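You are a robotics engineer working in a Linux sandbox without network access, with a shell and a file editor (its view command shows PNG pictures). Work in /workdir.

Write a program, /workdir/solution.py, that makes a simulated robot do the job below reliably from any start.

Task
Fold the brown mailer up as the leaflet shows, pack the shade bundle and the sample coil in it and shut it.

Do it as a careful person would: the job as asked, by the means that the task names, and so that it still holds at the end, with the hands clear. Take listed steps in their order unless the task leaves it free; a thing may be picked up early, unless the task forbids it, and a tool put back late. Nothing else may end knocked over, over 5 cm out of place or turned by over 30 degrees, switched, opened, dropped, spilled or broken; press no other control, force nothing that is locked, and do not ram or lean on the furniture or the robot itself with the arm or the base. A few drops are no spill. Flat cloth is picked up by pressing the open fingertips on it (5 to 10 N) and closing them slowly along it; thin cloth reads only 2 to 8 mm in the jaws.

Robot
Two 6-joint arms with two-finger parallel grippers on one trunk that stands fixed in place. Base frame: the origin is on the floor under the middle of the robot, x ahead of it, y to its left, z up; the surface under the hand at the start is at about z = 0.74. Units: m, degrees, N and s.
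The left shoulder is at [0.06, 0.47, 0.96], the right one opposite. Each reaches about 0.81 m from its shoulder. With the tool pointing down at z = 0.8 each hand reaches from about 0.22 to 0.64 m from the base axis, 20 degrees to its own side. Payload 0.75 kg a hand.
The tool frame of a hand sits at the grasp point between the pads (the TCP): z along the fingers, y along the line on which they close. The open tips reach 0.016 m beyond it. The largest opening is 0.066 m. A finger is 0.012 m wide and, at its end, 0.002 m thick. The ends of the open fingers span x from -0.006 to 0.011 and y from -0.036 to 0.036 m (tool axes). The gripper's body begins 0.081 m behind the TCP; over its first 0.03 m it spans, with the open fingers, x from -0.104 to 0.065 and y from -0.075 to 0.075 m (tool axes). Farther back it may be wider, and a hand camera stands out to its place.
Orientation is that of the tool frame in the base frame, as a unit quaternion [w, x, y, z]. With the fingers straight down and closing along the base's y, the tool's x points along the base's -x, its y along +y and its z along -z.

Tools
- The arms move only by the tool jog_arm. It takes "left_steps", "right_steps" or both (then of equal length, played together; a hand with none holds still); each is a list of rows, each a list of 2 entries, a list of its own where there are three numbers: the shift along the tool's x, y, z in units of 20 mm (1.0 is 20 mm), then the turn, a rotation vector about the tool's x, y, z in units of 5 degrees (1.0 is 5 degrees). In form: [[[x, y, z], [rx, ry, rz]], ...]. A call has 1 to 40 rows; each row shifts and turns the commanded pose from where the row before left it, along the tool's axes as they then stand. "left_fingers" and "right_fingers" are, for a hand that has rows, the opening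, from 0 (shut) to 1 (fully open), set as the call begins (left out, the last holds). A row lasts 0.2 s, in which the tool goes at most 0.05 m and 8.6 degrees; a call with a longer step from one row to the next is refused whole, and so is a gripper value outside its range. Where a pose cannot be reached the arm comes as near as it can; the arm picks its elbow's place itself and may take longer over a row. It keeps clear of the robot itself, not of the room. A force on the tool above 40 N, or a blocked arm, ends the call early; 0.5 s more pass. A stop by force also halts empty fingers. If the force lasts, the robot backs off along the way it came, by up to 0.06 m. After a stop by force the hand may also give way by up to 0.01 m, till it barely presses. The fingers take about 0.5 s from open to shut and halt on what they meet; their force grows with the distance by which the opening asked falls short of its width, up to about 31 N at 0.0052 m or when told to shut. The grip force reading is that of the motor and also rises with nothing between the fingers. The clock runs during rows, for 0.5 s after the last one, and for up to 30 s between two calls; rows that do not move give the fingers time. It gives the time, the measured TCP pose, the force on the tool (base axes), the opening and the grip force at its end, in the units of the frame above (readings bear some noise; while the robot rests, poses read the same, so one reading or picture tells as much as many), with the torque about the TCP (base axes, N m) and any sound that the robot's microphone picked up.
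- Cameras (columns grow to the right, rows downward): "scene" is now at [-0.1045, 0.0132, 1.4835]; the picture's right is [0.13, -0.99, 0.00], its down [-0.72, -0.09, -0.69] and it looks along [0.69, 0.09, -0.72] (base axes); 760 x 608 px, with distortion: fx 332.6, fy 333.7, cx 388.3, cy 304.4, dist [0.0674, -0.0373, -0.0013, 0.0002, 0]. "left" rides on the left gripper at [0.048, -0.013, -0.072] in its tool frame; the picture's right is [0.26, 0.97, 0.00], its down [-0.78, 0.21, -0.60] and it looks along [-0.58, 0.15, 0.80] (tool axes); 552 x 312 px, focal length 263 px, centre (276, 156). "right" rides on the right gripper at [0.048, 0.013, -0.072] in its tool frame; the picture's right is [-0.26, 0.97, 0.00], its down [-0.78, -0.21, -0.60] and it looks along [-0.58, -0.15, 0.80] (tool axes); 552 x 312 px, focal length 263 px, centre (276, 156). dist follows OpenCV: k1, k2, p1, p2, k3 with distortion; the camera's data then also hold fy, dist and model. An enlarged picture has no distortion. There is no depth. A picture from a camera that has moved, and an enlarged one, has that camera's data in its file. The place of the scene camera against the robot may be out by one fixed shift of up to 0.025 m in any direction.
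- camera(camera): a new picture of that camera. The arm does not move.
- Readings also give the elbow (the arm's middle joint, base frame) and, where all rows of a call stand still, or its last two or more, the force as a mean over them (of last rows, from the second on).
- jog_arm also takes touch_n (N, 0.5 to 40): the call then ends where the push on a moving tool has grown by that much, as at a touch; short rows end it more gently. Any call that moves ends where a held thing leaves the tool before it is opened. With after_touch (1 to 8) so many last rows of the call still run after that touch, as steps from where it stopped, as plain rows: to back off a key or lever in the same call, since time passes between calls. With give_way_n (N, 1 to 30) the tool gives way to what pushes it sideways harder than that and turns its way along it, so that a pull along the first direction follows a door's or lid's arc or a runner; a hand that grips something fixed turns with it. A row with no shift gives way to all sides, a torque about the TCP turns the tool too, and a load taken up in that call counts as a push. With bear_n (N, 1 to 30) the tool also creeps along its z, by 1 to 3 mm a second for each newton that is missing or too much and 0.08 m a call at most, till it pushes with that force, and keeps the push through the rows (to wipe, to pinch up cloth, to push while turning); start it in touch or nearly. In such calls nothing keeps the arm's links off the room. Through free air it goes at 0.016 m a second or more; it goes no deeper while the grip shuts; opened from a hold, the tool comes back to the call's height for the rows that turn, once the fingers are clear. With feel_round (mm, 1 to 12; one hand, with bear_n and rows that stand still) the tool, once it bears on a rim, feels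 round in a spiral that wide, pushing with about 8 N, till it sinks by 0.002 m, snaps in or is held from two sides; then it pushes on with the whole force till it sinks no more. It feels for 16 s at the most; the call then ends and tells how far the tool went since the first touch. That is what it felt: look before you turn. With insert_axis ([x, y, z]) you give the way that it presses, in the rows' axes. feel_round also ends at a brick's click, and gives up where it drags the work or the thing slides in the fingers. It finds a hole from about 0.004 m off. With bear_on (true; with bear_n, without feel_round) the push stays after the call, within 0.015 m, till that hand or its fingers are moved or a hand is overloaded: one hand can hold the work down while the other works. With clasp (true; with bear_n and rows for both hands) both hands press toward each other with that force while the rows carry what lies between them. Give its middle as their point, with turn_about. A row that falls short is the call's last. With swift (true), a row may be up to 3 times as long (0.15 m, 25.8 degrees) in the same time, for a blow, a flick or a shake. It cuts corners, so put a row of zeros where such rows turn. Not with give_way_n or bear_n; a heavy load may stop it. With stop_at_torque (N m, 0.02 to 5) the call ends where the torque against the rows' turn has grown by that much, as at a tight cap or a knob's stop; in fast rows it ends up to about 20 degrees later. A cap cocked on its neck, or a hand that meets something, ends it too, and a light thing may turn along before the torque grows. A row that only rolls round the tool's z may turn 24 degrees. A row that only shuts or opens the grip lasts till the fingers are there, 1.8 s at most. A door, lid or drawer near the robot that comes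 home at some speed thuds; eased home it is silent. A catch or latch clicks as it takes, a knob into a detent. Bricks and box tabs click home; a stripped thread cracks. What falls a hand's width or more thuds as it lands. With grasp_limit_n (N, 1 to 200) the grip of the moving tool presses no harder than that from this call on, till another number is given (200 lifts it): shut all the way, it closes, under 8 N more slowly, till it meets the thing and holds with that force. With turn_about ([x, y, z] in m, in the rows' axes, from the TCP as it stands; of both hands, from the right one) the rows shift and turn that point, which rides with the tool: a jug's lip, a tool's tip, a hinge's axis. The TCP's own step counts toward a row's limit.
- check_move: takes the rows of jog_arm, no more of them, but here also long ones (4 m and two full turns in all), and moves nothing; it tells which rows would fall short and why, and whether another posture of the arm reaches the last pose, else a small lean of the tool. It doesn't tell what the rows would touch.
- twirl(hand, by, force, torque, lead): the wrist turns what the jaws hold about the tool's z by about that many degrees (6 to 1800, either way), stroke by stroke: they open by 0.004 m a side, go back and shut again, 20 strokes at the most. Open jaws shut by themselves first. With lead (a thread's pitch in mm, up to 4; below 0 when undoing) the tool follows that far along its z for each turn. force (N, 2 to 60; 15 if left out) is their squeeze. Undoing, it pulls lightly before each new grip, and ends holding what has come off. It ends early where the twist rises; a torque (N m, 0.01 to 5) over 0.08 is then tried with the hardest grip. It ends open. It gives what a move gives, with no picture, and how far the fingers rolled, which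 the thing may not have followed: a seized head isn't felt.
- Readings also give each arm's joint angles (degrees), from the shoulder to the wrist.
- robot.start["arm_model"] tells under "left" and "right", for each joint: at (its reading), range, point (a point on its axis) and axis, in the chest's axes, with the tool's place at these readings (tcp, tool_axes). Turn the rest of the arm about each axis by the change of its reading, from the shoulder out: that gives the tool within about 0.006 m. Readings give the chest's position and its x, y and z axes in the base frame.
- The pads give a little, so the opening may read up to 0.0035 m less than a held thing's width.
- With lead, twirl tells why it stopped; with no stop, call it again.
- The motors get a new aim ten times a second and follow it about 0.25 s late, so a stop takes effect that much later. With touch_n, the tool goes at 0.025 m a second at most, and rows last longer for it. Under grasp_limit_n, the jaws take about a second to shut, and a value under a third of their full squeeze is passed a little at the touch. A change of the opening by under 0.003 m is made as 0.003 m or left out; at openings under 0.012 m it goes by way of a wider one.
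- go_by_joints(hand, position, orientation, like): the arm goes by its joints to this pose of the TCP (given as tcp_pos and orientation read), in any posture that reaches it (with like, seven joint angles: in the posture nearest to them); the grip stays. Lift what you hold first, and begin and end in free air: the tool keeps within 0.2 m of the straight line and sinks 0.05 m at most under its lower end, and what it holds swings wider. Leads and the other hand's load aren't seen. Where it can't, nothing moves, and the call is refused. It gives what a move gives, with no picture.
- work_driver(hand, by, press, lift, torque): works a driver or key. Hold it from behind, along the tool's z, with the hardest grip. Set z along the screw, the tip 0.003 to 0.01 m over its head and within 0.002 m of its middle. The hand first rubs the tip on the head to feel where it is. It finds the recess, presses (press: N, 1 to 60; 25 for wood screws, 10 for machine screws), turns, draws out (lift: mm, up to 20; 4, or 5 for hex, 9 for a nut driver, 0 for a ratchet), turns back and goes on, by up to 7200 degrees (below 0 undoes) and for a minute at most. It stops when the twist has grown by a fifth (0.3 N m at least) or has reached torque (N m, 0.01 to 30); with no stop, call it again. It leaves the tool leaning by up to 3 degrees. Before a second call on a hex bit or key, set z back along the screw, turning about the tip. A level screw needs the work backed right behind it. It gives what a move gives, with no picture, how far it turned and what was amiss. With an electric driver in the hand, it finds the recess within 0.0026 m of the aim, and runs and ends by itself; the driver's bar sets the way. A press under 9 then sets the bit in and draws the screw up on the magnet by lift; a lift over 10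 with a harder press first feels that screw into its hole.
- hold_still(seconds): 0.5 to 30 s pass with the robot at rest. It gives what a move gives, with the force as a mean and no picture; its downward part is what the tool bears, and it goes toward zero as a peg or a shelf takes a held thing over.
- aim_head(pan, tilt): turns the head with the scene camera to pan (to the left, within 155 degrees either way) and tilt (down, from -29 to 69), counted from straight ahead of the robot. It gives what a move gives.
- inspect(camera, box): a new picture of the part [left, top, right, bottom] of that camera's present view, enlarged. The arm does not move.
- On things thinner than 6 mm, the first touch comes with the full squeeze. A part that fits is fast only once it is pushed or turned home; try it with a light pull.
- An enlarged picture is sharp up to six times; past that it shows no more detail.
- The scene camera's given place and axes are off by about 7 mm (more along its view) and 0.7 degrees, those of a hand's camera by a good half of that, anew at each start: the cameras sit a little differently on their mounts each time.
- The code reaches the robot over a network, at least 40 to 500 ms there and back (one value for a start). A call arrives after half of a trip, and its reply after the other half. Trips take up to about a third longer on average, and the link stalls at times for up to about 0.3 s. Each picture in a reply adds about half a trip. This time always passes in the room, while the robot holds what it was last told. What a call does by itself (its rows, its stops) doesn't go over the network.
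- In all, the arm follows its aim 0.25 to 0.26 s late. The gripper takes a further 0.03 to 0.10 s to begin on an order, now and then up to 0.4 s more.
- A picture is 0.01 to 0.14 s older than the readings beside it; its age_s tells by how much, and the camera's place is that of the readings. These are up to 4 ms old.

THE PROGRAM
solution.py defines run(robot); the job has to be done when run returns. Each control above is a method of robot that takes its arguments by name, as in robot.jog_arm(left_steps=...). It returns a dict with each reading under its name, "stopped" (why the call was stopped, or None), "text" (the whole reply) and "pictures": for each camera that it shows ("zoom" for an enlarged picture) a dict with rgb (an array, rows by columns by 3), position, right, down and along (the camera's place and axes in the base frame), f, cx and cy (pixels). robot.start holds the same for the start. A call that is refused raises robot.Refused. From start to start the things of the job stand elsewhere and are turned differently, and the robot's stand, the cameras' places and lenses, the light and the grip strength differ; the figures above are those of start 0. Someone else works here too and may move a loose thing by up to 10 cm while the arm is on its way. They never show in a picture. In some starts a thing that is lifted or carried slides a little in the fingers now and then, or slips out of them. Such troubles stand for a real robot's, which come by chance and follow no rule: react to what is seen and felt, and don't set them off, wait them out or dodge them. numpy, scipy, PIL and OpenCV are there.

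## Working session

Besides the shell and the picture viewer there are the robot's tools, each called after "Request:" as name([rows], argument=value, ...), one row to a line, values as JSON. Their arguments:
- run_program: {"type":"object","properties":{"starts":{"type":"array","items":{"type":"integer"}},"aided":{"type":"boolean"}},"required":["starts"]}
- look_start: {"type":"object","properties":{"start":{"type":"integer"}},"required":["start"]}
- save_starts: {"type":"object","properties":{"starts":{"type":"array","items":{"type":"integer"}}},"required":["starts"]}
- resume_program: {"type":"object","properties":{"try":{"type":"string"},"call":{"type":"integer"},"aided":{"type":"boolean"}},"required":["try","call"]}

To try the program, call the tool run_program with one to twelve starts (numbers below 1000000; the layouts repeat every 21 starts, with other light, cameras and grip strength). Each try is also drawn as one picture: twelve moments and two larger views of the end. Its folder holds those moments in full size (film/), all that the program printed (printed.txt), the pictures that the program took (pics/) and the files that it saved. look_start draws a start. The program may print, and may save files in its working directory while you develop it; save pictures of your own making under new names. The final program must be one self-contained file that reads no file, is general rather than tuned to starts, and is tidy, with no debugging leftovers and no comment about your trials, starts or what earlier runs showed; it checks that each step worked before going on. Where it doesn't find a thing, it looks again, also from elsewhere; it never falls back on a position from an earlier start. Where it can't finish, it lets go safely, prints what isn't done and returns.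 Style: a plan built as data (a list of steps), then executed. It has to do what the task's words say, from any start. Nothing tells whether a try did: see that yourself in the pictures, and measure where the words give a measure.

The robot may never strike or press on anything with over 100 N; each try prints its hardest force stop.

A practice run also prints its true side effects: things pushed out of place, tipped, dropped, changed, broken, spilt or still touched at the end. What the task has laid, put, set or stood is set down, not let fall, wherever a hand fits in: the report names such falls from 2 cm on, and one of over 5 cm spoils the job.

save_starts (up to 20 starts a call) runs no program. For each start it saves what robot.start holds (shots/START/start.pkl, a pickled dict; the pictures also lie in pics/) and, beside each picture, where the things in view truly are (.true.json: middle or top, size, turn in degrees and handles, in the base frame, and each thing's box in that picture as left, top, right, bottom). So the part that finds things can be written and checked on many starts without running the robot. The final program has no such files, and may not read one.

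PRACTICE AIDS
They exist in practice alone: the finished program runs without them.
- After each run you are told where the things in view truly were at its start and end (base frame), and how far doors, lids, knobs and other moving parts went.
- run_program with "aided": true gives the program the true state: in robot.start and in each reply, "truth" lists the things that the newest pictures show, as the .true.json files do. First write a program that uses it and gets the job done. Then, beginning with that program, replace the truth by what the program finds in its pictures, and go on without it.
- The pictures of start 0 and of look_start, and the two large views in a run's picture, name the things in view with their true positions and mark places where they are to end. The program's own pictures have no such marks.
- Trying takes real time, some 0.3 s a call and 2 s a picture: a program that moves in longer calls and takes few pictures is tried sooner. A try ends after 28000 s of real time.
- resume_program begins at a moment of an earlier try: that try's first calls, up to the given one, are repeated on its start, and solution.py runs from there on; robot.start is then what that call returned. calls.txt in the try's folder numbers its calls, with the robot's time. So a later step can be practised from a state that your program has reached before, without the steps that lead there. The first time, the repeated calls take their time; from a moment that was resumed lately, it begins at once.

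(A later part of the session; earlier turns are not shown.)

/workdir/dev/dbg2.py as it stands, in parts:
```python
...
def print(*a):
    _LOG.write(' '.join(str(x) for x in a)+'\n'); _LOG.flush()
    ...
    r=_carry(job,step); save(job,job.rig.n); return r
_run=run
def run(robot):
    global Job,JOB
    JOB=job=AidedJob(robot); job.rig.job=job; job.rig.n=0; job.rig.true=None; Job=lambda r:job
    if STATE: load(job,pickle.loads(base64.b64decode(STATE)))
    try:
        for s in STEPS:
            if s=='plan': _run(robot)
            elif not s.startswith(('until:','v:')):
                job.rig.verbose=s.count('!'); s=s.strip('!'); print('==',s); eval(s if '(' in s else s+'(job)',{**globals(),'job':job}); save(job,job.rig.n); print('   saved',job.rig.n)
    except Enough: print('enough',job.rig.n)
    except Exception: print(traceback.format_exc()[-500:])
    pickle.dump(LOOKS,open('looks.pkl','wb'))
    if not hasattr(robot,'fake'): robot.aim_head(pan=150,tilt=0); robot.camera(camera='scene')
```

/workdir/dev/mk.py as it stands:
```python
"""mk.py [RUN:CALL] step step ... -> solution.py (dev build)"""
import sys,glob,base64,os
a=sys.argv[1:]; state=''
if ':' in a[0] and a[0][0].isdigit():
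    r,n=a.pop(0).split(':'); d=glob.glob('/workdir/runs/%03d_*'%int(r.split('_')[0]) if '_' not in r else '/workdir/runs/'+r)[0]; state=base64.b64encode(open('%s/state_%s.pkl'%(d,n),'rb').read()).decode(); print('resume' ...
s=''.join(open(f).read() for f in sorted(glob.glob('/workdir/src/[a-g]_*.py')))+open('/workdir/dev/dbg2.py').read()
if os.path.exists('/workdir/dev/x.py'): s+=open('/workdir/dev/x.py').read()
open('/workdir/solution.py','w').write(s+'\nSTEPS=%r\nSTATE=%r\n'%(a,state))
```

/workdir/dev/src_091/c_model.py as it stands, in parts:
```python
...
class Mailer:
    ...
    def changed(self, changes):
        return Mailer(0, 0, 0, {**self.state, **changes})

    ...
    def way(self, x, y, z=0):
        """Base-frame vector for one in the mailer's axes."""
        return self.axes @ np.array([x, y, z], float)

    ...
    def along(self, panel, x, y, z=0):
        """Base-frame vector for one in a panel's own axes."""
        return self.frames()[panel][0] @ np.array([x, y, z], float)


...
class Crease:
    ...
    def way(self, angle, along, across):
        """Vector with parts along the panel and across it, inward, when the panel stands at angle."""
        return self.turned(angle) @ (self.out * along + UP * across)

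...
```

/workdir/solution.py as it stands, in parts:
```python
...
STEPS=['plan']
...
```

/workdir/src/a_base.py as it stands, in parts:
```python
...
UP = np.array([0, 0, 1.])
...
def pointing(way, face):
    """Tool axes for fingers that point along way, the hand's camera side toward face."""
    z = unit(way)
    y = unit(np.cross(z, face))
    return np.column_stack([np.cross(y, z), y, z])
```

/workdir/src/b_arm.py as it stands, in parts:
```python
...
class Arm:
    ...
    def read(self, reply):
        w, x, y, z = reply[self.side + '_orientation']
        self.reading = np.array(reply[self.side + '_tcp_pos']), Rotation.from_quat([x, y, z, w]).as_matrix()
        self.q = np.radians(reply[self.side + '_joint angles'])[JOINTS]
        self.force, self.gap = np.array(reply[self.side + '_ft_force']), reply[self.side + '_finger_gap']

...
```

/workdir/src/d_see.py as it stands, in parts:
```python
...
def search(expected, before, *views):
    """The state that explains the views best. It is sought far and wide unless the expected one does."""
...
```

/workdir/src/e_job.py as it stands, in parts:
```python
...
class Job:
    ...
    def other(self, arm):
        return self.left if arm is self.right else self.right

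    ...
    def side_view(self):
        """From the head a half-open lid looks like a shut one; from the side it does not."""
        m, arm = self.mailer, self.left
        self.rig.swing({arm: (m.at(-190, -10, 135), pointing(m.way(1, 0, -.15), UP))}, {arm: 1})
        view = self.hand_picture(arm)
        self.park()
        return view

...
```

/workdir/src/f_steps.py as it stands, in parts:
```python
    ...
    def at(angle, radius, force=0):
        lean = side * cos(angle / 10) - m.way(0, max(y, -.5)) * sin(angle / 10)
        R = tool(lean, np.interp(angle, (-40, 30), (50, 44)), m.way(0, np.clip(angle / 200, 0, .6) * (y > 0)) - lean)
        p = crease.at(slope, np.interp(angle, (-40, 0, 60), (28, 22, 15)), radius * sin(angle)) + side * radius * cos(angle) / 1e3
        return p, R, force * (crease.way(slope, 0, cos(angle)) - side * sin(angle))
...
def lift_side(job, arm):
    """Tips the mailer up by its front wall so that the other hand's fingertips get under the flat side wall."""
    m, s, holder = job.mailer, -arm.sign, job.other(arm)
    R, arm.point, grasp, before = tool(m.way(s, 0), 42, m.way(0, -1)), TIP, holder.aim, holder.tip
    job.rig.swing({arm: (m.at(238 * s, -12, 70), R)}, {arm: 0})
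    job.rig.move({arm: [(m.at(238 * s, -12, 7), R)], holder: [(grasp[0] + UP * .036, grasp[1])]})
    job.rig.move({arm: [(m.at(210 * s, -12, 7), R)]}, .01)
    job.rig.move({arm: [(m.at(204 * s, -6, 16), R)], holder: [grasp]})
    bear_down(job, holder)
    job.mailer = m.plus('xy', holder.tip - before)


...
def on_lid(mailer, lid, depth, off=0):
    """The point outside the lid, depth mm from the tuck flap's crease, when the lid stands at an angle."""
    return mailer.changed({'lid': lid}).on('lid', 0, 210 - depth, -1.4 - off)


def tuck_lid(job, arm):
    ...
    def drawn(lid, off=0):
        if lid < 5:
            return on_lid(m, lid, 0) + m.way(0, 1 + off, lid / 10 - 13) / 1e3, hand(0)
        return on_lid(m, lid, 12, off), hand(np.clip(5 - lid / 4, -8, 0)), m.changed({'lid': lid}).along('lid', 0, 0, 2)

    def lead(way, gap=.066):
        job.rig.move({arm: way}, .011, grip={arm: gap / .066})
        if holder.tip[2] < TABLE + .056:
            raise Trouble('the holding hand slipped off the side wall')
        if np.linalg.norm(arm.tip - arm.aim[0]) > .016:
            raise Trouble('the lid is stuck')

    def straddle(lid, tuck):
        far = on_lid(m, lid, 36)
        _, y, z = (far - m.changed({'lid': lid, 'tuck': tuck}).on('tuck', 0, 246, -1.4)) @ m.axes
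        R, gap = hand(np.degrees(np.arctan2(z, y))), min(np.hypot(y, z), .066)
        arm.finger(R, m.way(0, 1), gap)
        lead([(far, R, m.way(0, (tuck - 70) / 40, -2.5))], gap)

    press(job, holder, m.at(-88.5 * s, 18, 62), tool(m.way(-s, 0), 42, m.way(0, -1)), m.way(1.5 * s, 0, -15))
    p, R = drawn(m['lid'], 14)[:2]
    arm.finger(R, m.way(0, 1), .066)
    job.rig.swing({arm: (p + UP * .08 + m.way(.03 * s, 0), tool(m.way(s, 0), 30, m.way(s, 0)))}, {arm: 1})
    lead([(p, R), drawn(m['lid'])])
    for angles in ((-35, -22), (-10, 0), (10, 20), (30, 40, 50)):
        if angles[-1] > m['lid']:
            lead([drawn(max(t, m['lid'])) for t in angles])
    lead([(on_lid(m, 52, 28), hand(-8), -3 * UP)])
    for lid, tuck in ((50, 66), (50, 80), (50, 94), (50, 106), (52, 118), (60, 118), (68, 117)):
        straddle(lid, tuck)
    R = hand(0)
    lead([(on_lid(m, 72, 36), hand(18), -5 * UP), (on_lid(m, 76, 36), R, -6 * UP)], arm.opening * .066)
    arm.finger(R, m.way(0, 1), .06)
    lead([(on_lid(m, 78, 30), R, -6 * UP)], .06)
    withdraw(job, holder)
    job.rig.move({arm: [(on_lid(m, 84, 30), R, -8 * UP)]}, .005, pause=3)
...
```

```bash
cd /workdir; d=$(ls -d runs/103_* | head -1); sed -e 's/Lfe.*Li=[0-9]*//; s/Rfe.*Ri=[0-9]*//' $d/log.txt | tail -n +18  | cut -c1-170; ls $d/pics
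```

```text
~[405] l [-10 -20 134] e[ 1 -1 -3] F[ 0 0 -4] M(354,0,-89.3) F=91 B=91 Lid=48 T=55  Lw=100  Rw=99
~[406] l [-329 -19 227] e[ 1 2 -3] F[1 4 1] r [332 -28 230] e[2 0 0] F[-2 5 0] M(354,0,-89.4) F=91 B=91 Lid=48 T=55  Lw=100  Rw=99
~[407] l [-186 -1 133] e[ 2 0 -2] F[1 2 2] M(354,0,-89.3) F=91 B=91 Lid=48 T=55  Lw=100  Rw=99
~[409] l [-330 -19 227] e[ 0 1 -3] F[-1 1 -2] M(354,0,-89.4) F=91 B=91 Lid=48 T=55  Lw=100  Rw=99
[410] look 0.73 e(0.6 1.3 0.2)  M(354,0,-89.4) F=91 B=91 Lid=48 T=55  Lw=100  Rw=99
== 410 tuck the lid in
~[411] r [ 90 17 163] e[ 1 -3 1] F[ 2 -4 1] M(354,0,-89.3) F=91 B=91 Lid=48 T=55  Lw=100  Rw=99
~[412] r [91 16 62] e[ 2 -3 0] F[ 1 1 12] M(354,0,-89.3) F=91 B=91 Lid=48 T=55  Lw=100  Rw=99
~[413] l [-30 -7 205] e[ 0 2 -2] F[-4 -3 -1] r [91 16 62] e[ 2 -4 0] F[ 1 1 13] M(354,0,-89.3) F=91 B=91 Lid=48 T=55  Lw=100  Rw=99
~[414] l [ 2 -18 116] e[ 1 -1 -1] F[1 0 2] r [91 16 62] e[ 2 -4 0] F[ 1 1 13] M(354,0,-89.3) F=91 B=91 Lid=52 T=55  Lw=100  Rw=99
~[415] l [ 0 -23 108] e[-1 -3 -6] F[-1 0 2] r [91 16 62] e[ 2 -4 0] F[ 1 2 13] M(354,0,-89.3) F=91 B=91 Lid=58 T=55  Lw=100  Rw=99
~[416] l [-1 -9 99] e[-1 -1 -4] F[-5 -5 1] r [91 16 62] e[ 2 -4 0] F[ 1 1 12] M(354,0,-89.3) F=91 B=91 Lid=59 T=55  Lw=100  Rw=99
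~[417] l [ 0 -1 95] e[ 0 0 -4] F[ 6 4 -1] r [91 16 62] e[ 1 -4 0] F[ 0 2 13] M(354,0,-89.3) F=91 B=91 Lid=57 T=62  Lw=100  Rw=99
~[418] l [ 0 -2 93] e[ 0 -2 -7] F[ 5 3 -1] r [91 16 62] e[ 1 -4 0] F[ 1 1 13] M(354,0,-89.3) F=91 B=91 Lid=61 T=71  Lw=100  Rw=99
~[419] l [ 0 -4 93] e[-1 -4 -7] F[6 2 0] r [91 16 62] e[ 1 -4 0] F[ 0 1 12] M(354,0,-89.3) F=91 B=90 Lid=63 T=83  Lw=100  Rw=99
~[420] l [ 0 -5 94] e[-1 -4 -6] F[5 1 0] r [91 15 62] e[ 2 -3 0] F[ 1 2 12] M(355,0,-89.3) F=91 B=90 Lid=64 T=95  Lw=100  Rw=99
  [421] stopped in row 2 (left hand): the held thing left the tool; the commanded pose is now the measured one
~[421] l [ 3 -16 94] e[ 1 -7 -4] F[ 0 -1 1] r [90 15 62] e[ 2 -2 0] F[0 1 3] M(362,0,-93.3) F=91 B=90 Lid=66 T=91  Lw=100  Rw=99
~[424] l [ 1 -14 94] e[-2 -2 -3] F[5 1 0] r [91 14 62] e[ 2 -2 0] F[ 2 -1 12] M(365,1,-94.3) F=91 B=90 Lid=66 T=92  Lw=100  Rw=99
~[425] l [ 2 -18 91] e[-1 -1 1] F[-1 -2 5] r [91 14 62] e[ 2 -2 0] F[ 3 -2 14] M(365,1,-94.3) F=91 B=90 Lid=68 T=92  Lw=100  Rw=99
~[426] l [ 4 -25 85] e[ 1 -3 3] F[-1 -4 7] r [91 13 62] e[ 2 -2 0] F[ 3 0 13] M(366,1,-94.3) F=91 B=91 Lid=72 T=91  Lw=100  Rw=99
~[427] l [ 2 -26 72] e[-2 -1 -2] F[-3 -3 3] r [90 13 62] e[ 1 -2 0] F[ 2 -1 12] M(366,1,-94.3) F=91 B=91 Lid=82 T=68  Lw=100  Rw=99
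~[428] l [ -1 -25 69] e[-5 6 -3] F[5 6 1] r [90 13 62] e[ 1 -2 0] F[ 3 -1 14] M(366,1,-94.3) F=91 B=91 Lid=84 T=64  Lw=100  Rw=99
~[429] l [ -1 -25 69] e[-5 5 -4] F[4 5 0] r [122 18 127] e[ 0 -1 0] F[-4 3 -1] M(365,1,-94.3) F=91 B=91 Lid=84 T=63  Lw=100  Rw=99
~[430] l [ -1 -25 66] e[-6 5 1] F[-1 2 12] M(365,1,-94.3) F=91 B=91 Lid=86 T=50  Lw=100  Rw=99
~[431] l [ -7 -22 136] e[ 0 -1 -2] F[ 0 0 -4] M(354,3,-94.3) F=91 B=91 Lid=52 T=54  Lw=100  Rw=99
~[432] l [-322 -46 230] e[2 1 0] F[2 5 1] r [334 -1 229] e[ 0 0 -1] F[-2 4 0] M(354,3,-94.0) F=91 B=91 Lid=52 T=54  Lw=100  Rw=99
~[433] l [-186 -27 136] e[-1 -1 1] F[0 2 2] M(354,3,-94.3) F=91 B=91 Lid=52 T=54  Lw=100  Rw=99
~[435] l [-325 -47 230] e[-1 -1 0] F[-1 0 -2] M(354,3,-94.0) F=91 B=91 Lid=52 T=54  Lw=100  Rw=99
[436] look 0.74 e(-0.5 0.4 0.1)  M(354,3,-94.0) F=91 B=91 Lid=52 T=54  Lw=100  Rw=99
== 436 tuck the lid in
~[437] r [ 89 19 162] e[1 0 0] F[ 2 -4 0] M(354,3,-94.3) F=91 B=91 Lid=52 T=54  Lw=100  Rw=99
~[438] r [88 17 62] e[ 0 -2 0] F[-1 2 10] M(354,3,-94.3) F=91 B=91 Lid=52 T=54  Lw=100  Rw=99
~[439] l [-32 -13 204] e[-1 0 -1] F[-5 -4 0] r [88 17 62] e[ 0 -2 0] F[ 0 2 12] M(354,3,-94.3) F=91 B=91 Lid=52 T=54  Lw=100  Rw=99
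~[440] l [ -1 -22 113] e[-1 -2 0] F[-1 1 3] r [88 17 62] e[ 0 -2 0] F[ 0 1 10] M(354,3,-94.3) F=91 B=91 Lid=54 T=54  Lw=100  Rw=99
~[441] l [ -2 -9 102] e[-1 -2 -2] F[-7 -4 2] r [88 17 62] e[ 0 -2 0] F[-1 1 11] M(354,3,-94.3) F=91 B=91 Lid=57 T=55  Lw=100  Rw=99
~[442] l [ -2 -1 100] e[-1 -1 0] F[1 1 2] r [88 17 62] e[ 0 -2 0] F[ 0 1 12] M(354,3,-94.3) F=91 B=91 Lid=54 T=62  Lw=100  Rw=99
~[443] l [-2 -2 97] e[-2 -2 -4] F[ 6 3 -1] r [88 17 62] e[ 0 -2 0] F[-1 2 10] M(354,3,-94.3) F=91 B=91 Lid=58 T=71  Lw=100  Rw=99
~[444] l [-1 -3 96] e[ 0 -3 -4] F[ 4 3 -1] r [88 17 62] e[ 0 -2 0] F[-1 1 10] M(354,3,-94.3) F=91 B=90 Lid=61 T=83  Lw=100  Rw=99
~[445] l [-1 -5 96] e[ 0 -4 -5] F[6 1 0] r [88 16 62] e[ 0 -2 0] F[-1 0 11] M(355,3,-94.3) F=91 B=90 Lid=62 T=94  Lw=100  Rw=99
~[446] l [ 0 -11 96] e[ 1 -5 -2] F[ 3 -1 1] r [87 17 62] e[ 1 -1 0] F[ 0 1 10] M(359,2,-97.3) F=91 B=89 Lid=65 T=95  Lw=100  Rw=99
~[447] l [ 1 -17 92] e[ 2 -4 1] F[-1 -3 6] r [86 17 61] e[ 1 -1 -1] F[1 2 9] M(361,1,-98.3) F=91 B=89 Lid=68 T=93  Lw=100  Rw=99
~[448] l [ 4 -24 87] e[ 4 -4 4] F[ 1 -4 8] r [87 17 61] e[ 1 0 -1] F[ 0 2 12] M(363,1,-99.3) F=91 B=91 Lid=72 T=91  Lw=100  Rw=99
~[449] l [ -1 -24 72] e[-1 -2 -3] F[-3 -4 1] r [86 17 61] e[ 1 -1 -1] F[ 0 2 11] M(363,1,-99.3) F=91 B=91 Lid=82 T=68  Lw=100  Rw=99
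~[450] l [ -5 -24 69] e[-5 4 -4] F[5 6 1] r [86 17 61] e[ 1 -1 -1] F[ 0 2 12] M(363,1,-99.3) F=91 B=91 Lid=84 T=64  Lw=100  Rw=99
~[451] l [ -5 -25 69] e[-4 2 -4] F[4 6 1] r [118 21 126] e[ 0 0 -1] F[-3 3 -2] M(362,0,-98.9) F=91 B=91 Lid=84 T=63  Lw=100  Rw=99
~[452] l [ -5 -25 67] e[-5 3 1] F[-4 0 10] M(362,0,-98.9) F=91 B=91 Lid=86 T=53  Lw=100  Rw=99
~[453] l [-10 -21 137] e[ 1 -2 -1] F[ 0 0 -4] M(353,5,-96.8) F=91 B=91 Lid=52 T=54  Lw=100  Rw=99
~[454] l [-321 -61 229] e[-1 1 -1] F[1 4 1] r [337 17 229] e[ 1 0 -1] F[-2 2 0] M(353,5,-96.8) F=91 B=91 Lid=52 T=54  Lw=100  Rw=99
~[455] l [-188 -21 135] e[ 0 -2 0] F[1 2 2] M(353,5,-97.3) F=91 B=91 Lid=52 T=54  Lw=100  Rw=99
~[457] l [-320 -62 228] e[ 0 -1 -2] F[-2 -1 -3] M(353,5,-96.8) F=91 B=91 Lid=52 T=54  Lw=100  Rw=99
[458] look 0.76 e(0.2 -0.8 0.1)  M(353,5,-96.8) F=91 B=91 Lid=52 T=54  Lw=100  Rw=99
== 458 tuck the lid in
~[459] r [ 88 18 163] e[0 0 1] F[ 3 -3 1] M(353,5,-97.3) F=91 B=91 Lid=52 T=54  Lw=100  Rw=99
~[460] r [89 17 62] e[ 0 -1 0] F[-1 3 10] M(353,5,-97.3) F=91 B=91 Lid=52 T=54  Lw=100  Rw=99
~[461] l [-31 -14 203] e[-1 0 -2] F[-4 -4 0] r [89 17 62] e[ 0 -1 0] F[ 0 1 11] M(353,5,-97.3) F=91 B=91 Lid=52 T=54  Lw=100  Rw=99
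~[462] l [ 2 -21 115] e[ 2 -1 2] F[-1 1 2] r [88 18 62] e[ 0 -1 0] F[-1 2 11] M(352,5,-97.3) F=91 B=91 Lid=54 T=54  Lw=100  Rw=99
~[463] l [ -1 -10 102] e[-1 -3 -2] F[-4 -5 1] r [88 18 62] e[ 0 -1 0] F[ 0 1 12] M(352,5,-97.3) F=91 B=91 Lid=57 T=55  Lw=100  Rw=99
~[464] l [ 0 -1 99] e[ 0 -2 -1] F[0 0 2] r [88 18 62] e[ 0 -1 0] F[ 0 1 11] M(352,5,-97.3) F=91 B=91 Lid=55 T=59  Lw=100  Rw=99
~[465] l [-1 -1 97] e[-1 -2 -3] F[6 5 0] r [88 18 62] e[ 0 -1 0] F[-1 1 11] M(352,5,-97.3) F=91 B=91 Lid=59 T=69  Lw=100  Rw=99
~[466] l [-1 -3 96] e[-1 -3 -4] F[4 4 0] r [89 17 62] e[ 0 -1 0] F[-1 2 12] M(353,5,-97.3) F=91 B=90 Lid=61 T=82  Lw=100  Rw=99
~[467] l [ 0 -4 97] e[-1 -4 -4] F[6 2 0] r [89 17 62] e[ 0 -1 0] F[ 0 2 11] M(353,5,-97.3) F=91 B=90 Lid=62 T=93  Lw=100  Rw=99
~[468] l [ -1 -11 96] e[-1 -4 -3] F[3 0 2] r [88 17 62] e[ 0 -1 0] F[ 0 1 11] M(358,4,-100.3) F=91 B=89 Lid=65 T=95  Lw=100  Rw=99
~[469] l [ 2 -17 91] e[ 2 -3 0] F[-1 -4 7] r [87 17 61] e[ 0 0 -1] F[ 1 2 12] M(360,3,-101.3) F=91 B=89 Lid=69 T=92  Lw=100  Rw=99
~[470] l [ 5 -22 86] e[ 4 -4 3] F[-2 -5 10] r [87 18 61] e[ 1 0 -1] F[ 1 2 12] M(361,3,-102.3) F=91 B=91 Lid=72 T=91  Lw=100  Rw=99
~[471] l [ 0 -23 71] e[-1 -2 -4] F[-4 -5 2] r [87 18 61] e[ 1 0 -1] F[-1 0 12] M(361,3,-102.3) F=91 B=91 Lid=82 T=68  Lw=100  Rw=99
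~[472] l [ -3 -26 69] e[-5 3 -4] F[5 7 1] r [87 17 61] e[ 1 0 -1] F[ 1 1 13] M(362,3,-102.3) F=91 B=91 Lid=84 T=65  Lw=100  Rw=99
~[473] l [ -3 -26 69] e[-5 2 -5] F[3 5 0] r [119 20 125] e[-1 0 -2] F[-3 3 -3] M(361,3,-102.1) F=91 B=91 Lid=84 T=64  Lw=100  Rw=99
~[474] l [ -3 -26 67] e[-5 3 0] F[-3 0 10] M(361,3,-101.7) F=91 B=91 Lid=86 T=54  Lw=100  Rw=99
~[475] l [ -7 -21 138] e[ 1 -2 -1] F[-1 0 -2] M(351,8,-101.4) F=91 B=91 Lid=52 T=54  Lw=100  Rw=99
~[476] l [-310 -85 229] e[ 2 0 -1] F[1 3 1] r [335 46 230] e[0 0 0] F[ 0 1 -2] M(351,8,-101.4) F=91 B=91 Lid=52 T=54  Lw=100  Rw=99
~[477] l [-185 -24 134] e[ 1 0 -1] F[0 2 1] M(351,8,-101.3) F=91 B=91 Lid=52 T=54  Lw=100  Rw=99
~[479] l [-312 -85 230] e[-1 -1 0] F[-1 0 -3] M(351,8,-101.4) F=91 B=91 Lid=52 T=54  Lw=100  Rw=99
[480] look 0.76 e(-0.1 0.3 0.1)  M(351,8,-101.4) F=91 B=91 Lid=52 T=54  Lw=100  Rw=99
== 480 tuck the lid in
~[481] r [ 87 18 163] e[-2 -1 1] F[ 3 -2 1] M(351,8,-101.3) F=91 B=91 Lid=52 T=54  Lw=100  Rw=99
~[482] r [88 15 62] e[ 0 -3 0] F[-1 0 12] M(351,8,-101.3 t1) F=91 B=91 Lid=52 T=54  Lw=100  Rw=99
~[483] l [-32 -12 203] e[-2 0 -1] F[-3 -4 0] r [88 15 62] e[ 0 -3 0] F[ 0 1 12] M(351,8,-101.3) F=91 B=91 Lid=52 T=54  Lw=100  Rw=99
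~[484] l [ 1 -23 113] e[ 1 -1 1] F[3 3 1] r [88 15 62] e[ 0 -3 0] F[ 0 0 12] M(351,8,-101.3) F=91 B=91 Lid=55 T=54  Lw=100  Rw=99
~[485] l [ 1 -12 99] e[ 1 -3 -3] F[-5 -5 1] r [88 15 62] e[ 0 -3 0] F[-1 1 12] M(351,8,-101.3) F=91 B=91 Lid=59 T=55  Lw=100  Rw=99
~[486] l [ 0 -1 97] e[ 0 -1 -3] F[ 4 4 -1] r [88 15 62] e[ 0 -3 0] F[ 0 0 12] M(351,8,-101.3) F=91 B=91 Lid=56 T=61  Lw=100  Rw=99
~[487] l [ 0 -3 96] e[ 0 -2 -4] F[ 5 5 -2] r [88 15 62] e[ 0 -3 0] F[ 0 1 12] M(351,8,-101.3) F=91 B=91 Lid=60 T=69  Lw=100  Rw=99
~[488] l [-1 -4 96] e[ 0 -3 -4] F[ 4 4 -1] r [88 15 62] e[ 0 -3 0] F[ 0 1 12] M(351,8,-101.3) F=91 B=90 Lid=61 T=81  Lw=100  Rw=99
~[489] l [ 0 -5 96] e[ 0 -4 -4] F[ 5 3 -2] r [88 17 62] e[ 0 -3 0] F[-1 1 12] M(351,8,-102.3) F=91 B=90 Lid=62 T=93  Lw=100  Rw=99
~[490] l [ 0 -12 95] e[ 0 -4 -3] F[3 1 1] r [87 16 62] e[ 0 -2 0] F[ 0 0 11] M(357,6,-105.3) F=91 B=89 Lid=65 T=95  Lw=100  Rw=99
~[491] l [ 2 -18 91] e[ 1 -3 0] F[-2 -5 7] r [87 16 62] e[ 0 -2 0] F[ 0 1 10] M(359,6,-106.3) F=91 B=89 Lid=69 T=92  Lw=100  Rw=99
~[492] l [ 5 -24 84] e[ 4 -3 2] F[-3 -6 9] r [87 16 62] e[ 1 -1 0] F[ 1 1 12] M(361,5,-107.3) F=91 B=91 Lid=73 T=90  Lw=100  Rw=99
~[493] l [ 1 -25 71] e[ 0 -2 -3] F[-3 -5 3] r [87 16 62] e[ 1 -1 0] F[ 0 1 12] M(361,5,-107.3) F=91 B=91 Lid=83 T=68  Lw=100  Rw=99
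~[494] l [ -3 -27 69] e[-5 3 -4] F[2 7 1] r [87 16 62] e[ 1 -1 0] F[ 0 1 13] M(361,5,-107.3) F=91 B=91 Lid=84 T=63  Lw=100  Rw=99
~[495] l [ -3 -28 69] e[-5 2 -4] F[4 6 0] r [118 20 127] e[-1 0 -1] F[-4 2 -3] M(361,5,-107.2) F=91 B=91 Lid=84 T=63  Lw=100  Rw=99
~[496] l [ -3 -28 67] e[-5 3 1] F[-2 2 10] M(361,5,-107.2) F=91 B=91 Lid=86 T=53  Lw=100  Rw=99
~[497] l [ -8 -22 136] e[ 1 0 -3] F[ 0 0 -3] M(352,11,-106.1) F=91 B=91 Lid=52 T=54  Lw=100  Rw=99
~[498] l [-298 -110 230] e[ 2 -1 0] F[1 4 2] r [332 77 231] e[-2 3 1] F[-1 0 -2] M(352,11,-106.1) F=91 B=91 Lid=52 T=54  Lw=100  Rw=99
~[499] l [-184 -25 134] e[ 1 1 -1] F[ 1 -3 3] M(352,11,-106.3) F=91 B=91 Lid=52 T=54  Lw=100  Rw=99
~[501] l [-299 -110 229] e[ 1 -1 -1] F[0 4 1] M(352,11,-106.1) F=91 B=91 Lid=52 T=54  Lw=100  Rw=99
[502] look 0.70 e(0.7 1.0 0.4)  M(352,11,-106.1) F=91 B=91 Lid=52 T=54  Lw=100  Rw=99
~[505] l [-188 -11 136] e[1 0 1] F[ 2 -4 2] M(352,11,-106.3) F=91 B=91 Lid=52 T=54  Lw=100  Rw=99
~[507] l [-300 -109 229] e[ 0 1 -1] F[-1 3 0] M(352,11,-106.1) F=91 B=91 Lid=52 T=54  Lw=100  Rw=99
[508] look 0.67 e(0.7 0.8 0.4)  M(352,11,-106.1) F=91 B=91 Lid=52 T=54  Lw=100  Rw=99
Not done: tuck the lid in; press the lid shut.
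445_zoom.json
445_zoom.png
449_zoom.json
449_zoom.png
465_left.json
465_left.png
467_zoom.json
467_zoom.png
492_left.json
492_left.png
494_zoom.json
494_zoom.png
515_left.json
515_left.png
517_zoom.json
517_zoom.png
538_left.json
538_left.png
540_zoom.json
540_zoom.png
561_left.json
561_left.png
563_zoom.json
563_zoom.png
567_left.json
567_left.png
569_zoom.json
569_zoom.png
```

```bash
cd /workdir; cat dev/lids.py; python3 - <<'E'
import glob,re
for f in sorted(glob.glob('/workdir/runs/09[18]_*/log.txt')+glob.glob('/workdir/runs/08[5-9]_*/log.txt')):
    t=open(f).read()
    if 'shut the lid' not in t: continue
    o=[]
    for l in t[t.index('shut the lid'):].split('\n'):
        m=re.search(r'Lid=(-?\d+) T=(\d+)',l)
        if m and l.startswith('~') and 40<int(m.group(1))<80: o.append('%s/%s'%m.groups())
    print(f.split('/')[-2],' '.join(o))
E
```

```text
import sys,glob,re,numpy as np
for pat in sys.argv[1:]:
  for d in sorted(glob.glob('/workdir/runs/%s_*/log.txt'%pat)):
    t=open(d).read()
    if 'shut the lid' not in t: continue
    o=[]; worst=0
    for l in t[t.index('shut the lid'):].split('\n'):
        m=re.search(r'\] l \[([^\]]*)\] e\[([^\]]*)\]',l); lid=re.search(r'Lid=(-?\d+)',l); T=re.search(r' T=(\d+)',l)
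        if m and T:
            p=np.array(m.group(1).split(),float); e=np.array(m.group(2).split(),float)
            if abs(p[0])<9: o.append('%2.0f@%s/%s'%(99.7-np.hypot(p[1]-51.5,p[2]-60.2),lid.group(1) if lid else 0,T.group(1))); worst=max(worst,np.linalg.norm(e))
    print(d.split('/')[-2],' '.join(o[:5]),'|',' '.join(o[10:13]),'worst %.0f'%worst)
085_start13 48/63 49/66 51/80 50/94 52/105 54/116 61/116 68/114 77/100
085_start14 46/59 47/68 49/81 50/93 52/103 53/114 60/116 67/116 75/102 78/99
085_start16 46/64
088_start20 49/62 49/68 52/79 53/93 54/105 56/114 61/116 69/116 76/100
088_start21 50/61 51/66 52/78 54/91 54/102 57/114 63/114 70/111
089_start22 49/61 49/64 50/79 52/91 54/100 57/112 62/112 68/113 77/100
089_start23 49/63 50/67 52/77 52/92 53/105 56/113 61/115 68/115 78/100
089_start24 51/61 50/64 52/78 53/89 54/102 56/113 60/115 68/115 77/100 79/99
089_start25 49/62 48/72 52/80 53/93 54/103 57/116 61/116 69/116 76/101
089_start26 48/62 48/69 52/80 55/91 56/104 58/116 63/116 71/115 78/100
089_start27 50/61 51/66 53/78 54/90 55/101 58/112 64/113 70/115 78/100
089_start29 48/62 46/70 49/81 50/95 51/107 56/116 62/116 68/116 76/101 79/99
091_start30 51/61 50/70 52/79 53/91 54/102 57/114 63/116 72/112 78/99
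091_start31 48/60 47/70 50/80 51/92 53/102 54/113 61/114 68/110 76/101
091_start32 50/61 50/64 52/78 53/90 53/100 56/114 61/114 67/116 76/101
091_start33 51/62 52/65 52/79 54/91 55/102 57/113 63/113 69/112 77/100
091_start34 48/63 48/66 49/84 51/97 52/107 53/116 59/116 67/116 75/101 79/99
091_start35 47/61 46/67 50/78 51/90 52/101 55/112 59/116 66/116 75/102 79/99
091_start36 50/63 50/68 52/82 53/93 54/105 56/116 61/116 69/116 78/100
091_start37 48/63 48/68 51/81 52/94 54/104 56/114 61/116 68/115 77/100 79/99
091_start38 47/62 48/70 51/79 52/93 53/105 55/114 62/112 69/112 76/101
091_start39 48/61 47/72 50/84 53/95 52/107 55/116 63/116 70/110 77/100
091_start40 49/61 48/64 52/76 51/92 54/101 57/113 63/114 68/115 76/101
091_start42 48/60 49/68 50/82 51/92 53/104 55/115 63/111 70/111 76/100
098_start102 44/116 47/60 48/68 48/85 51/96 53/106 55/116 61/116 69/116 76/101
098_start105 47/62 48/70 49/83 52/94 53/106 53/116 60/116 68/116 76/101 79/99 79/99
098_start207 49/62 49/71 51/83 54/94 54/104 56/116 62/116 70/116 78/99
098_start208 46/62 47/70 49/83 52/95 53/106 56/116 62/116 68/116 77/100
098_start217 50/62 50/70 51/83 53/94 54/107 56/115 62/116 70/116 78/100
098_start221 47/61 47/67 50/79 51/93 51/105 53/114 59/116 67/116 74/102 78/100 79/99
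098_start228 50/61 48/73 51/83 53/94 55/107 57/116 62/116 72/111 79/99
098_start239 48/62 47/68 49/81 50/92 52/101 53/112 58/115 66/114 75/102 78/100 79/99
098_start246 46/61 47/72 49/84 52/96 52/106 53/116 60/116 68/116 76/101
098_start264 48/61 47/71 51/82 52/94 51/107 55/116 62/116 70/116 78/100
098_start271 48/63 47/68 50/80 52/92 52/104 56/114 60/116 69/116 77/100
098_start290 48/63 48/67 48/86 49/97 52/104 54/114 60/116 69/116 76/101
```

View /workdir/runs/103_start102/pics/465_left.png

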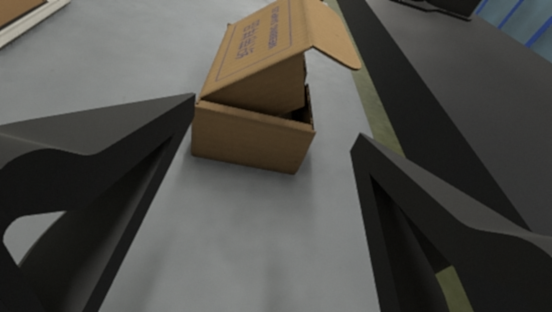

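```bash
cd /workdir; mv dev/x.py dev/x_badlid.txt; python3 - <<'E'
p='src/f_steps.py'; s=open(p).read()
s=s.replace('''    m, s, holder = job.mailer, -arm.sign, job.other(arm)

    def hand(tilt):''','''    m, s, holder = job.mailer, -arm.sign, job.other(arm)
    spring = np.interp(m['lid'], (0, 50), (1, -.3))

    def hand(tilt):''')
s=s.replace("m.changed({'lid': lid}).along('lid', 0, 0, 2)","m.changed({'lid': lid}).along('lid', 0, 0, 2 * spring)")
s=s.replace("lead([(far, R, m.way(0, (tuck - 70) / 40, -2.5))], gap)","lead([(far, R, m.way(0, (tuck - 70) / 40, -2.5 * spring))], gap)")
s=s.replace("lead([(on_lid(m, 52, 28), hand(-8), -3 * UP)])","lead([(on_lid(m, 52, 28), hand(-8), -3 * spring * UP)])")
open(p,'w').write(s)
p='src/e_job.py'; s=open(p).read()
s=s.replace("(m.at(-190, -10, 135), pointing(m.way(1, 0, -.15), UP))","(m.at(-190, -10, 140), pointing(m.way(1, 0), UP))")
open(p,'w').write(s)
E
sed -i 's/shut the lid/tuck the lid in/g' dev/lids.py; ls runs/103_start102/*.pkl; python3 dev/mk.py 103_start102:410 plan
```

```text
runs/103_start102/looks.pkl
runs/103_start102/state_410.pkl
runs/103_start102/state_436.pkl
runs/103_start102/state_458.pkl
runs/103_start102/state_480.pkl
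runs/103_start102/state_502.pkl
resume runs/103_start102 410
```

Request:
resume_program(try="runs/103_start102", call=410, aided=true)

```text
start 102: the program ran to its end; ended at 1148 s after 66 calls; force stops 0; side effects: none; picture: runs/104_start102/film.png
truly, at the start (base frame, m): brown mailer middle [0.365, -0.017, 0.741], turned 138.0 degrees; shade bundle middle [0.504, -0.343, 0.748], turned 154.0 degrees; brown mailer inside top [0.363, -0.02, 0.743], turned 138.0 degrees; sample coil middle [0.425, 0.289, 0.749], turned 170.0 degrees; brown mailer left back ear middle [0.396, -0.151, 0.741], turned to 0.0 degrees (shut 90.0, open 0.0); brown mailer left lid wing middle [0.335, -0.206, 0.741], turned to 0.0 degrees (shut 90.0, open 0.0); brown mailer right front ear middle [0.335, 0.117, 0.741], turned to -0.0 degrees (shut 90.0, open 0.0); brown mailer front wall middle [0.419, 0.043, 0.741], turned to 0.0 degrees (shut 90.0, open 0.0); brown mailer left outer wall middle [0.457, -0.099, 0.741], turned to -0.0 degrees (shut 90.0, open 0.0); brown mailer back wall middle [0.311, -0.077, 0.741], turned to -0.0 degrees (shut 90.0, open 0.0); brown mailer lid middle [0.258, -0.137, 0.741], turned to -0.0 degrees (shut 90.0, open 0.0); brown mailer left wall top middle [0.481, -0.121, 0.741], turned to -0.0 degrees (shut 90.0, open 0.0); brown mailer left inner wall middle [0.505, -0.142, 0.741], turned to -0.0 degrees (shut 90.0, open 0.0); brown mailer right outer wall middle [0.274, 0.065, 0.741], turned to -0.0 degrees (shut 90.0, open 0.0); brown mailer right wall top middle [0.249, 0.087, 0.741], turned to -0.0 degrees (shut 90.0, open 0.0); brown mailer tuck flap middle [0.208, -0.193, 0.741], turned to -0.0 degrees (shut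 90.0, open 0.0)
truly, at the end (base frame, m): brown mailer middle [0.349, 0.001, 0.741], turned -89.0 degrees; shade bundle middle [0.35, -0.005, 0.751], turned 91.0 degrees; brown mailer right wall top middle [0.351, -0.089, 0.801], turned to 88.5 degrees (shut 90.0, open 0.0); brown mailer right lid wing middle [0.349, -0.078, 0.817], turned to 99.4 degrees (shut 90.0, open 0.0); brown mailer left wall top middle [0.348, 0.091, 0.801], turned to 88.3 degrees (shut 90.0, open 0.0); brown mailer left lid wing middle [0.347, 0.079, 0.817], turned to 100.3 degrees (shut 90.0, open 0.0); brown mailer right outer wall middle [0.351, -0.093, 0.771], turned to 89.5 degrees (shut 90.0, open 0.0); brown mailer left outer wall middle [0.348, 0.094, 0.771], turned to 89.5 degrees (shut 90.0, open 0.0); brown mailer right inner wall middle [0.351, -0.085, 0.772], turned to 90.8 degrees (shut 90.0, open 0.0); brown mailer left front ear middle [0.319, 0.091, 0.769], turned to 89.4 degrees (shut 90.0, open 0.0); brown mailer left inner wall middle [0.348, 0.087, 0.772], turned to 91.0 degrees (shut 90.0, open 0.0); brown mailer tuck flap middle [0.299, 0.0, 0.859], turned to 54.8 degrees (shut 90.0, open 0.0); brown mailer lid middle [0.362, 0.001, 0.833], turned to 48.2 degrees (shut 90.0, open 0.0); brown mailer front wall middle [0.298, 0.0, 0.771], turned to 90.7 degrees (shut 90.0, open 0.0); brown mailer back wall middle [0.4, 0.002, 0.771], turned to 91.2 degrees (shut 90.0, open 0.0)
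truly, parts that move: brown mailer left back ear turns from 90 (shut) to 0 (open) degrees: 0 at the start, 0 to 0 on the way, 0 at the end; brown mailer left lid wing turns from 90 (shut) to 0 (open) degrees: 0 at the start, 0 to 100.6 on the way, 100.3 at the end; brown mailer right front ear turns from 90 (shut) to 0 (open) degrees: -0 at the start, -0 to 89.4 on the way, 89.4 at the end; brown mailer front wall turns from 90 (shut) to 0 (open) degrees: 0 at the start, 0 to 90.7 on the way, 90.7 at the end; brown mailer left outer wall turns from 90 (shut) to 0 (open) degrees: -0 at the start, -0 to 89.5 on the way, 89.5 at the end; brown mailer back wall turns from 90 (shut) to 0 (open) degrees: -0 at the start, -0 to 91.3 on the way, 91.2 at the end; brown mailer lid turns from 90 (shut) to 0 (open) degrees: -0 at the start, -45.1 to 85.2 on the way, 48.2 at the end; brown mailer left wall top turns from 90 (shut) to 0 (open) degrees: -0 at the start, -0 to 88.3 on the way, 88.3 at the end
```

```bash
cd /workdir; d=$(ls -d runs/104_* | head -1); sed -e 's/Lfe.*Li=[0-9]*//; s/Rfe.*Ri=[0-9]*//' $d/log.txt | head -42  | cut -c1-150; ls $d/pics
```

```text
== 410 pack the bundle
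~[411] l [-479 -17 228] e[ 2 2 -2] F[0 5 0] r [482 -30 229] e[ 2 -1 -1] F[0 4 0] M(354,0,-89.4) F=91 B=91 Lid=48 T=55  Lw=100  Rw=99
   see bundle None [350.  -5.  91.]
   see bundle None [350.  -5.  91.]
   see bundle None [350.  -5.  91.]
~[415] l [-200 -20 227] e[ 0 2 -3] F[-4 -3 0] r [202 -28 231] e[ 2 -1 1] F[ 3 -4 -1] M(354,0,-89.4) F=91 B=91 Lid=48 T=55  Lw=100  Rw=99
   see bundle None [350.  -5.  91.]
   see bundle None [350.  -5.  91.]
   see bundle None [350.  -5.  91.]
Could not pack the bundle: the bundle is nowhere to be seen
~[421] l [-331 -19 231] e[-1 2 1] F[2 3 1] r [330 -28 230] e[0 0 0] F[-2 3 0] M(354,0,-89.4) F=91 B=91 Lid=48 T=55  Lw=100  Rw=99
~[422] l [-188 -11 140] e[ 1 -2 0] F[1 2 2] M(354,0,-89.4) F=91 B=91 Lid=48 T=55  Lw=100  Rw=99
~[424] l [-331 -20 230] e[-1 0 0] F[-1 0 -2] M(354,0,-89.4) F=91 B=91 Lid=48 T=55  Lw=100  Rw=99
[425] look 0.72 e(0.5 0.9 0.1)  M(354,0,-89.4) F=91 B=91 Lid=48 T=55  Lw=100  Rw=99
== 425 pack the bundle
~[426] l [-479 -19 230] e[1 0 0] F[0 4 1] r [480 -29 229] e[ 1 1 -1] F[0 3 0] M(354,0,-89.4) F=91 B=91 Lid=48 T=55  Lw=100  Rw=99
   see bundle None [350.  -5.  91.]
   see bundle None [350.  -5.  91.]
   see bundle None [350.  -5.  91.]
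~[430] l [-201 -20 231] e[-1 2 1] F[-4 -3 -1] r [202 -26 231] e[2 0 1] F[ 3 -3 -2] M(354,0,-89.4) F=91 B=91 Lid=48 T=55  Lw=100  Rw=99
   see bundle None [350.  -5.  91.]
   see bundle None [350.  -5.  91.]
   see bundle None [350.  -5.  91.]
Could not pack the bundle: the bundle is nowhere to be seen
~[436] l [-329 -21 231] e[1 0 1] F[2 4 1] r [329 -27 230] e[-1 1 0] F[-2 4 1] M(354,0,-89.4) F=91 B=91 Lid=48 T=55  Lw=100  Rw=99
~[437] l [-189 -10 139] e[ 1 -1 -1] F[1 1 1] M(354,0,-89.4) F=91 B=91 Lid=48 T=55  Lw=100  Rw=99
~[439] l [-330 -20 229] e[ 0 0 -1] F[-1 0 -3] M(354,0,-89.4) F=91 B=91 Lid=48 T=55  Lw=100  Rw=99
[440] look 0.74 e(0.6 0.7 0.1)  M(354,0,-89.4) F=91 B=91 Lid=48 T=55  Lw=100  Rw=99
== 440 pack the bundle
~[441] l [-479 -18 231] e[1 0 1] F[0 5 1] r [481 -30 230] e[ 1 -1 0] F[0 4 1] M(354,0,-89.4) F=91 B=91 Lid=48 T=55  Lw=100  Rw=99
   see bundle None [350.  -5.  91.]
   see bundle None [350.  -5.  91.]
   see bundle None [350.  -5.  91.]
~[445] l [-201 -21 230] e[-1 1 0] F[-4 -3 -1] r [201 -28 229] e[ 1 -2 -1] F[ 3 -4 -1] M(354,0,-89.4) F=91 B=91 Lid=48 T=55  Lw=100  Rw=99
   see bundle None [350.  -5.  91.]
   see bundle None [350.  -5.  91.]
   see bundle None [350.  -5.  91.]
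Could not pack the bundle: the bundle is nowhere to be seen
~[451] l [-329 -21 230] e[ 1 -1 0] F[2 4 0] r [329 -29 229] e[ 0 -1 -1] F[-2 4 0] M(354,0,-89.4) F=91 B=91 Lid=48 T=55  Lw=100  Rw=99
~[452] l [-189 -12 141] e[ 0 -2 1] F[1 1 2] M(354,0,-89.4) F=91 B=91 Lid=48 T=55  Lw=100  Rw=99
~[454] l [-331 -20 228] e[ 0 0 -2] F[ 0 0 -3] M(354,0,-89.4) F=91 B=91 Lid=48 T=55  Lw=100  Rw=99
[455] look 0.74 e(0.5 0.8 0.1)  M(354,0,-89.4) F=91 B=91 Lid=48 T=55  Lw=100  Rw=99
468_zoom.json
468_zoom.png
471_zoom.json
471_zoom.png
472_left.json
472_left.png
473_right.json
473_right.png
475_zoom.json
475_zoom.png
476_left.json
476_left.png
477_right.json
477_right.png
482_left.json
482_left.png
484_zoom.json
484_zoom.png
486_zoom.json
486_zoom.png
487_left.json
487_left.png
488_right.json
488_right.png
490_zoom.json
490_zoom.png
491_left.json
491_left.png
492_right.json
492_right.png
497_left.json
497_left.png
499_zoom.json
499_zoom.png
501_zoom.json
501_zoom.png
502_left.json
502_left.png
503_right.json
503_right.png
505_zoom.json
505_zoom.png
506_left.json
506_left.png
507_right.json
507_right.png
512_left.json
512_left.png
514_zoom.json
514_zoom.png
517_zoom.json
517_zoom.png
518_left.json
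518_left.png
519_right.json
519_right.png
521_zoom.json
521_zoom.png
522_left.json
522_left.png
523_right.json
523_right.png
528_left.json
528_left.png
530_zoom.json
530_zoom.png
534_left.json
534_left.png
536_zoom.json
536_zoom.png
```

```bash
cd /workdir; python3 - <<'E'
p='dev/dbg2.py'; s=open(p).read()
s=s.replace("_run=run\n","""_mp=make_plan
def make_plan(job):
    p=_mp(job); f=[s[5:] for s in STEPS if s.startswith('from:')]
    return p[[q.stage for q in p].index(f[0]):] if f else p
_run=run
""").replace("('until:','v:')","('until:','v:','from:')")
open(p,'w').write(s)
E
python3 dev/mk.py 103_start102:410 plan from:lid
```

```text
resume runs/103_start102 410
```

Request:
resume_program(try="runs/103_start102", call=410, aided=true)

```text
start 102: the program ran to its end; ended at 1152 s after 33 calls; force stops 0; side effects: none; picture: runs/105_start102/film.png
truly, at the start (base frame, m): brown mailer middle [0.365, -0.017, 0.741], turned 138.0 degrees; shade bundle middle [0.504, -0.343, 0.748], turned 154.0 degrees; brown mailer inside top [0.363, -0.02, 0.743], turned 138.0 degrees; sample coil middle [0.425, 0.289, 0.749], turned 170.0 degrees; brown mailer left back ear middle [0.396, -0.151, 0.741], turned to 0.0 degrees (shut 90.0, open 0.0); brown mailer left lid wing middle [0.335, -0.206, 0.741], turned to 0.0 degrees (shut 90.0, open 0.0); brown mailer right front ear middle [0.335, 0.117, 0.741], turned to -0.0 degrees (shut 90.0, open 0.0); brown mailer front wall middle [0.419, 0.043, 0.741], turned to 0.0 degrees (shut 90.0, open 0.0); brown mailer left outer wall middle [0.457, -0.099, 0.741], turned to -0.0 degrees (shut 90.0, open 0.0); brown mailer back wall middle [0.311, -0.077, 0.741], turned to -0.0 degrees (shut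 90.0, open 0.0); brown mailer lid middle [0.258, -0.137, 0.741], turned to -0.0 degrees (shut 90.0, open 0.0); brown mailer left wall top middle [0.481, -0.121, 0.741], turned to -0.0 degrees (shut 90.0, open 0.0); brown mailer left inner wall middle [0.505, -0.142, 0.741], turned to -0.0 degrees (shut 90.0, open 0.0); brown mailer right outer wall middle [0.274, 0.065, 0.741], turned to -0.0 degrees (shut 90.0, open 0.0); brown mailer right wall top middle [0.249, 0.087, 0.741], turned to -0.0 degrees (shut 90.0, open 0.0); brown mailer tuck flap middle [0.208, -0.193, 0.741], turned to -0.0 degrees (shut 90.0, open 0.0)
truly, at the end (base frame, m): brown mailer middle [0.35, 0.001, 0.741], turned -90.0 degrees; brown mailer left wall top middle [0.35, 0.091, 0.801], turned to 88.0 degrees (shut 90.0, open 0.0); brown mailer right wall top middle [0.349, -0.09, 0.801], turned to 88.6 degrees (shut 90.0, open 0.0); brown mailer left outer wall middle [0.35, 0.094, 0.771], turned to 89.5 degrees (shut 90.0, open 0.0); brown mailer left front ear middle [0.321, 0.091, 0.77], turned to 89.4 degrees (shut 90.0, open 0.0); brown mailer right outer wall middle [0.349, -0.093, 0.771], turned to 89.5 degrees (shut 90.0, open 0.0); brown mailer left inner wall middle [0.35, 0.087, 0.772], turned to 91.3 degrees (shut 90.0, open 0.0); brown mailer right front ear middle [0.32, -0.089, 0.77], turned to 89.4 degrees (shut 90.0, open 0.0); brown mailer right inner wall middle [0.349, -0.086, 0.772], turned to 90.7 degrees (shut 90.0, open 0.0); brown mailer left lid wing middle [0.351, 0.079, 0.777], turned to 100.2 degrees (shut 90.0, open 0.0); brown mailer right lid wing middle [0.35, -0.078, 0.777], turned to 99.4 degrees (shut 90.0, open 0.0); brown mailer lid middle [0.35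, 0.001, 0.798], turned to 91.5 degrees (shut 90.0, open 0.0); brown mailer front wall middle [0.298, 0.001, 0.771], turned to 89.2 degrees (shut 90.0, open 0.0); brown mailer tuck flap middle [0.301, 0.001, 0.77], turned to 88.1 degrees (shut 90.0, open 0.0); brown mailer back wall middle [0.401, 0.0, 0.771], turned to 91.2 degrees (shut 90.0, open 0.0)
truly, parts that move: brown mailer left back ear turns from 90 (shut) to 0 (open) degrees: 0 at the start, 0 to 0 on the way, 0 at the end; brown mailer left lid wing turns from 90 (shut) to 0 (open) degrees: 0 at the start, 0 to 100.3 on the way, 100.2 at the end; brown mailer right front ear turns from 90 (shut) to 0 (open) degrees: -0 at the start, -0 to 89.4 on the way, 89.4 at the end; brown mailer front wall turns from 90 (shut) to 0 (open) degrees: 0 at the start, 0 to 90.7 on the way, 89.2 at the end; brown mailer left outer wall turns from 90 (shut) to 0 (open) degrees: -0 at the start, -0 to 89.5 on the way, 89.5 at the end; brown mailer back wall turns from 90 (shut) to 0 (open) degrees: -0 at the start, -0 to 91.3 on the way, 91.2 at the end; brown mailer lid turns from 90 (shut) to 0 (open) degrees: -0 at the start, -0 to 91.5 on the way, 91.5 at the end; brown mailer left wall top turns from 90 (shut) to 0 (open) degrees: -0 at the start, -0 to 88.3 on the way, 88 at the end
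```

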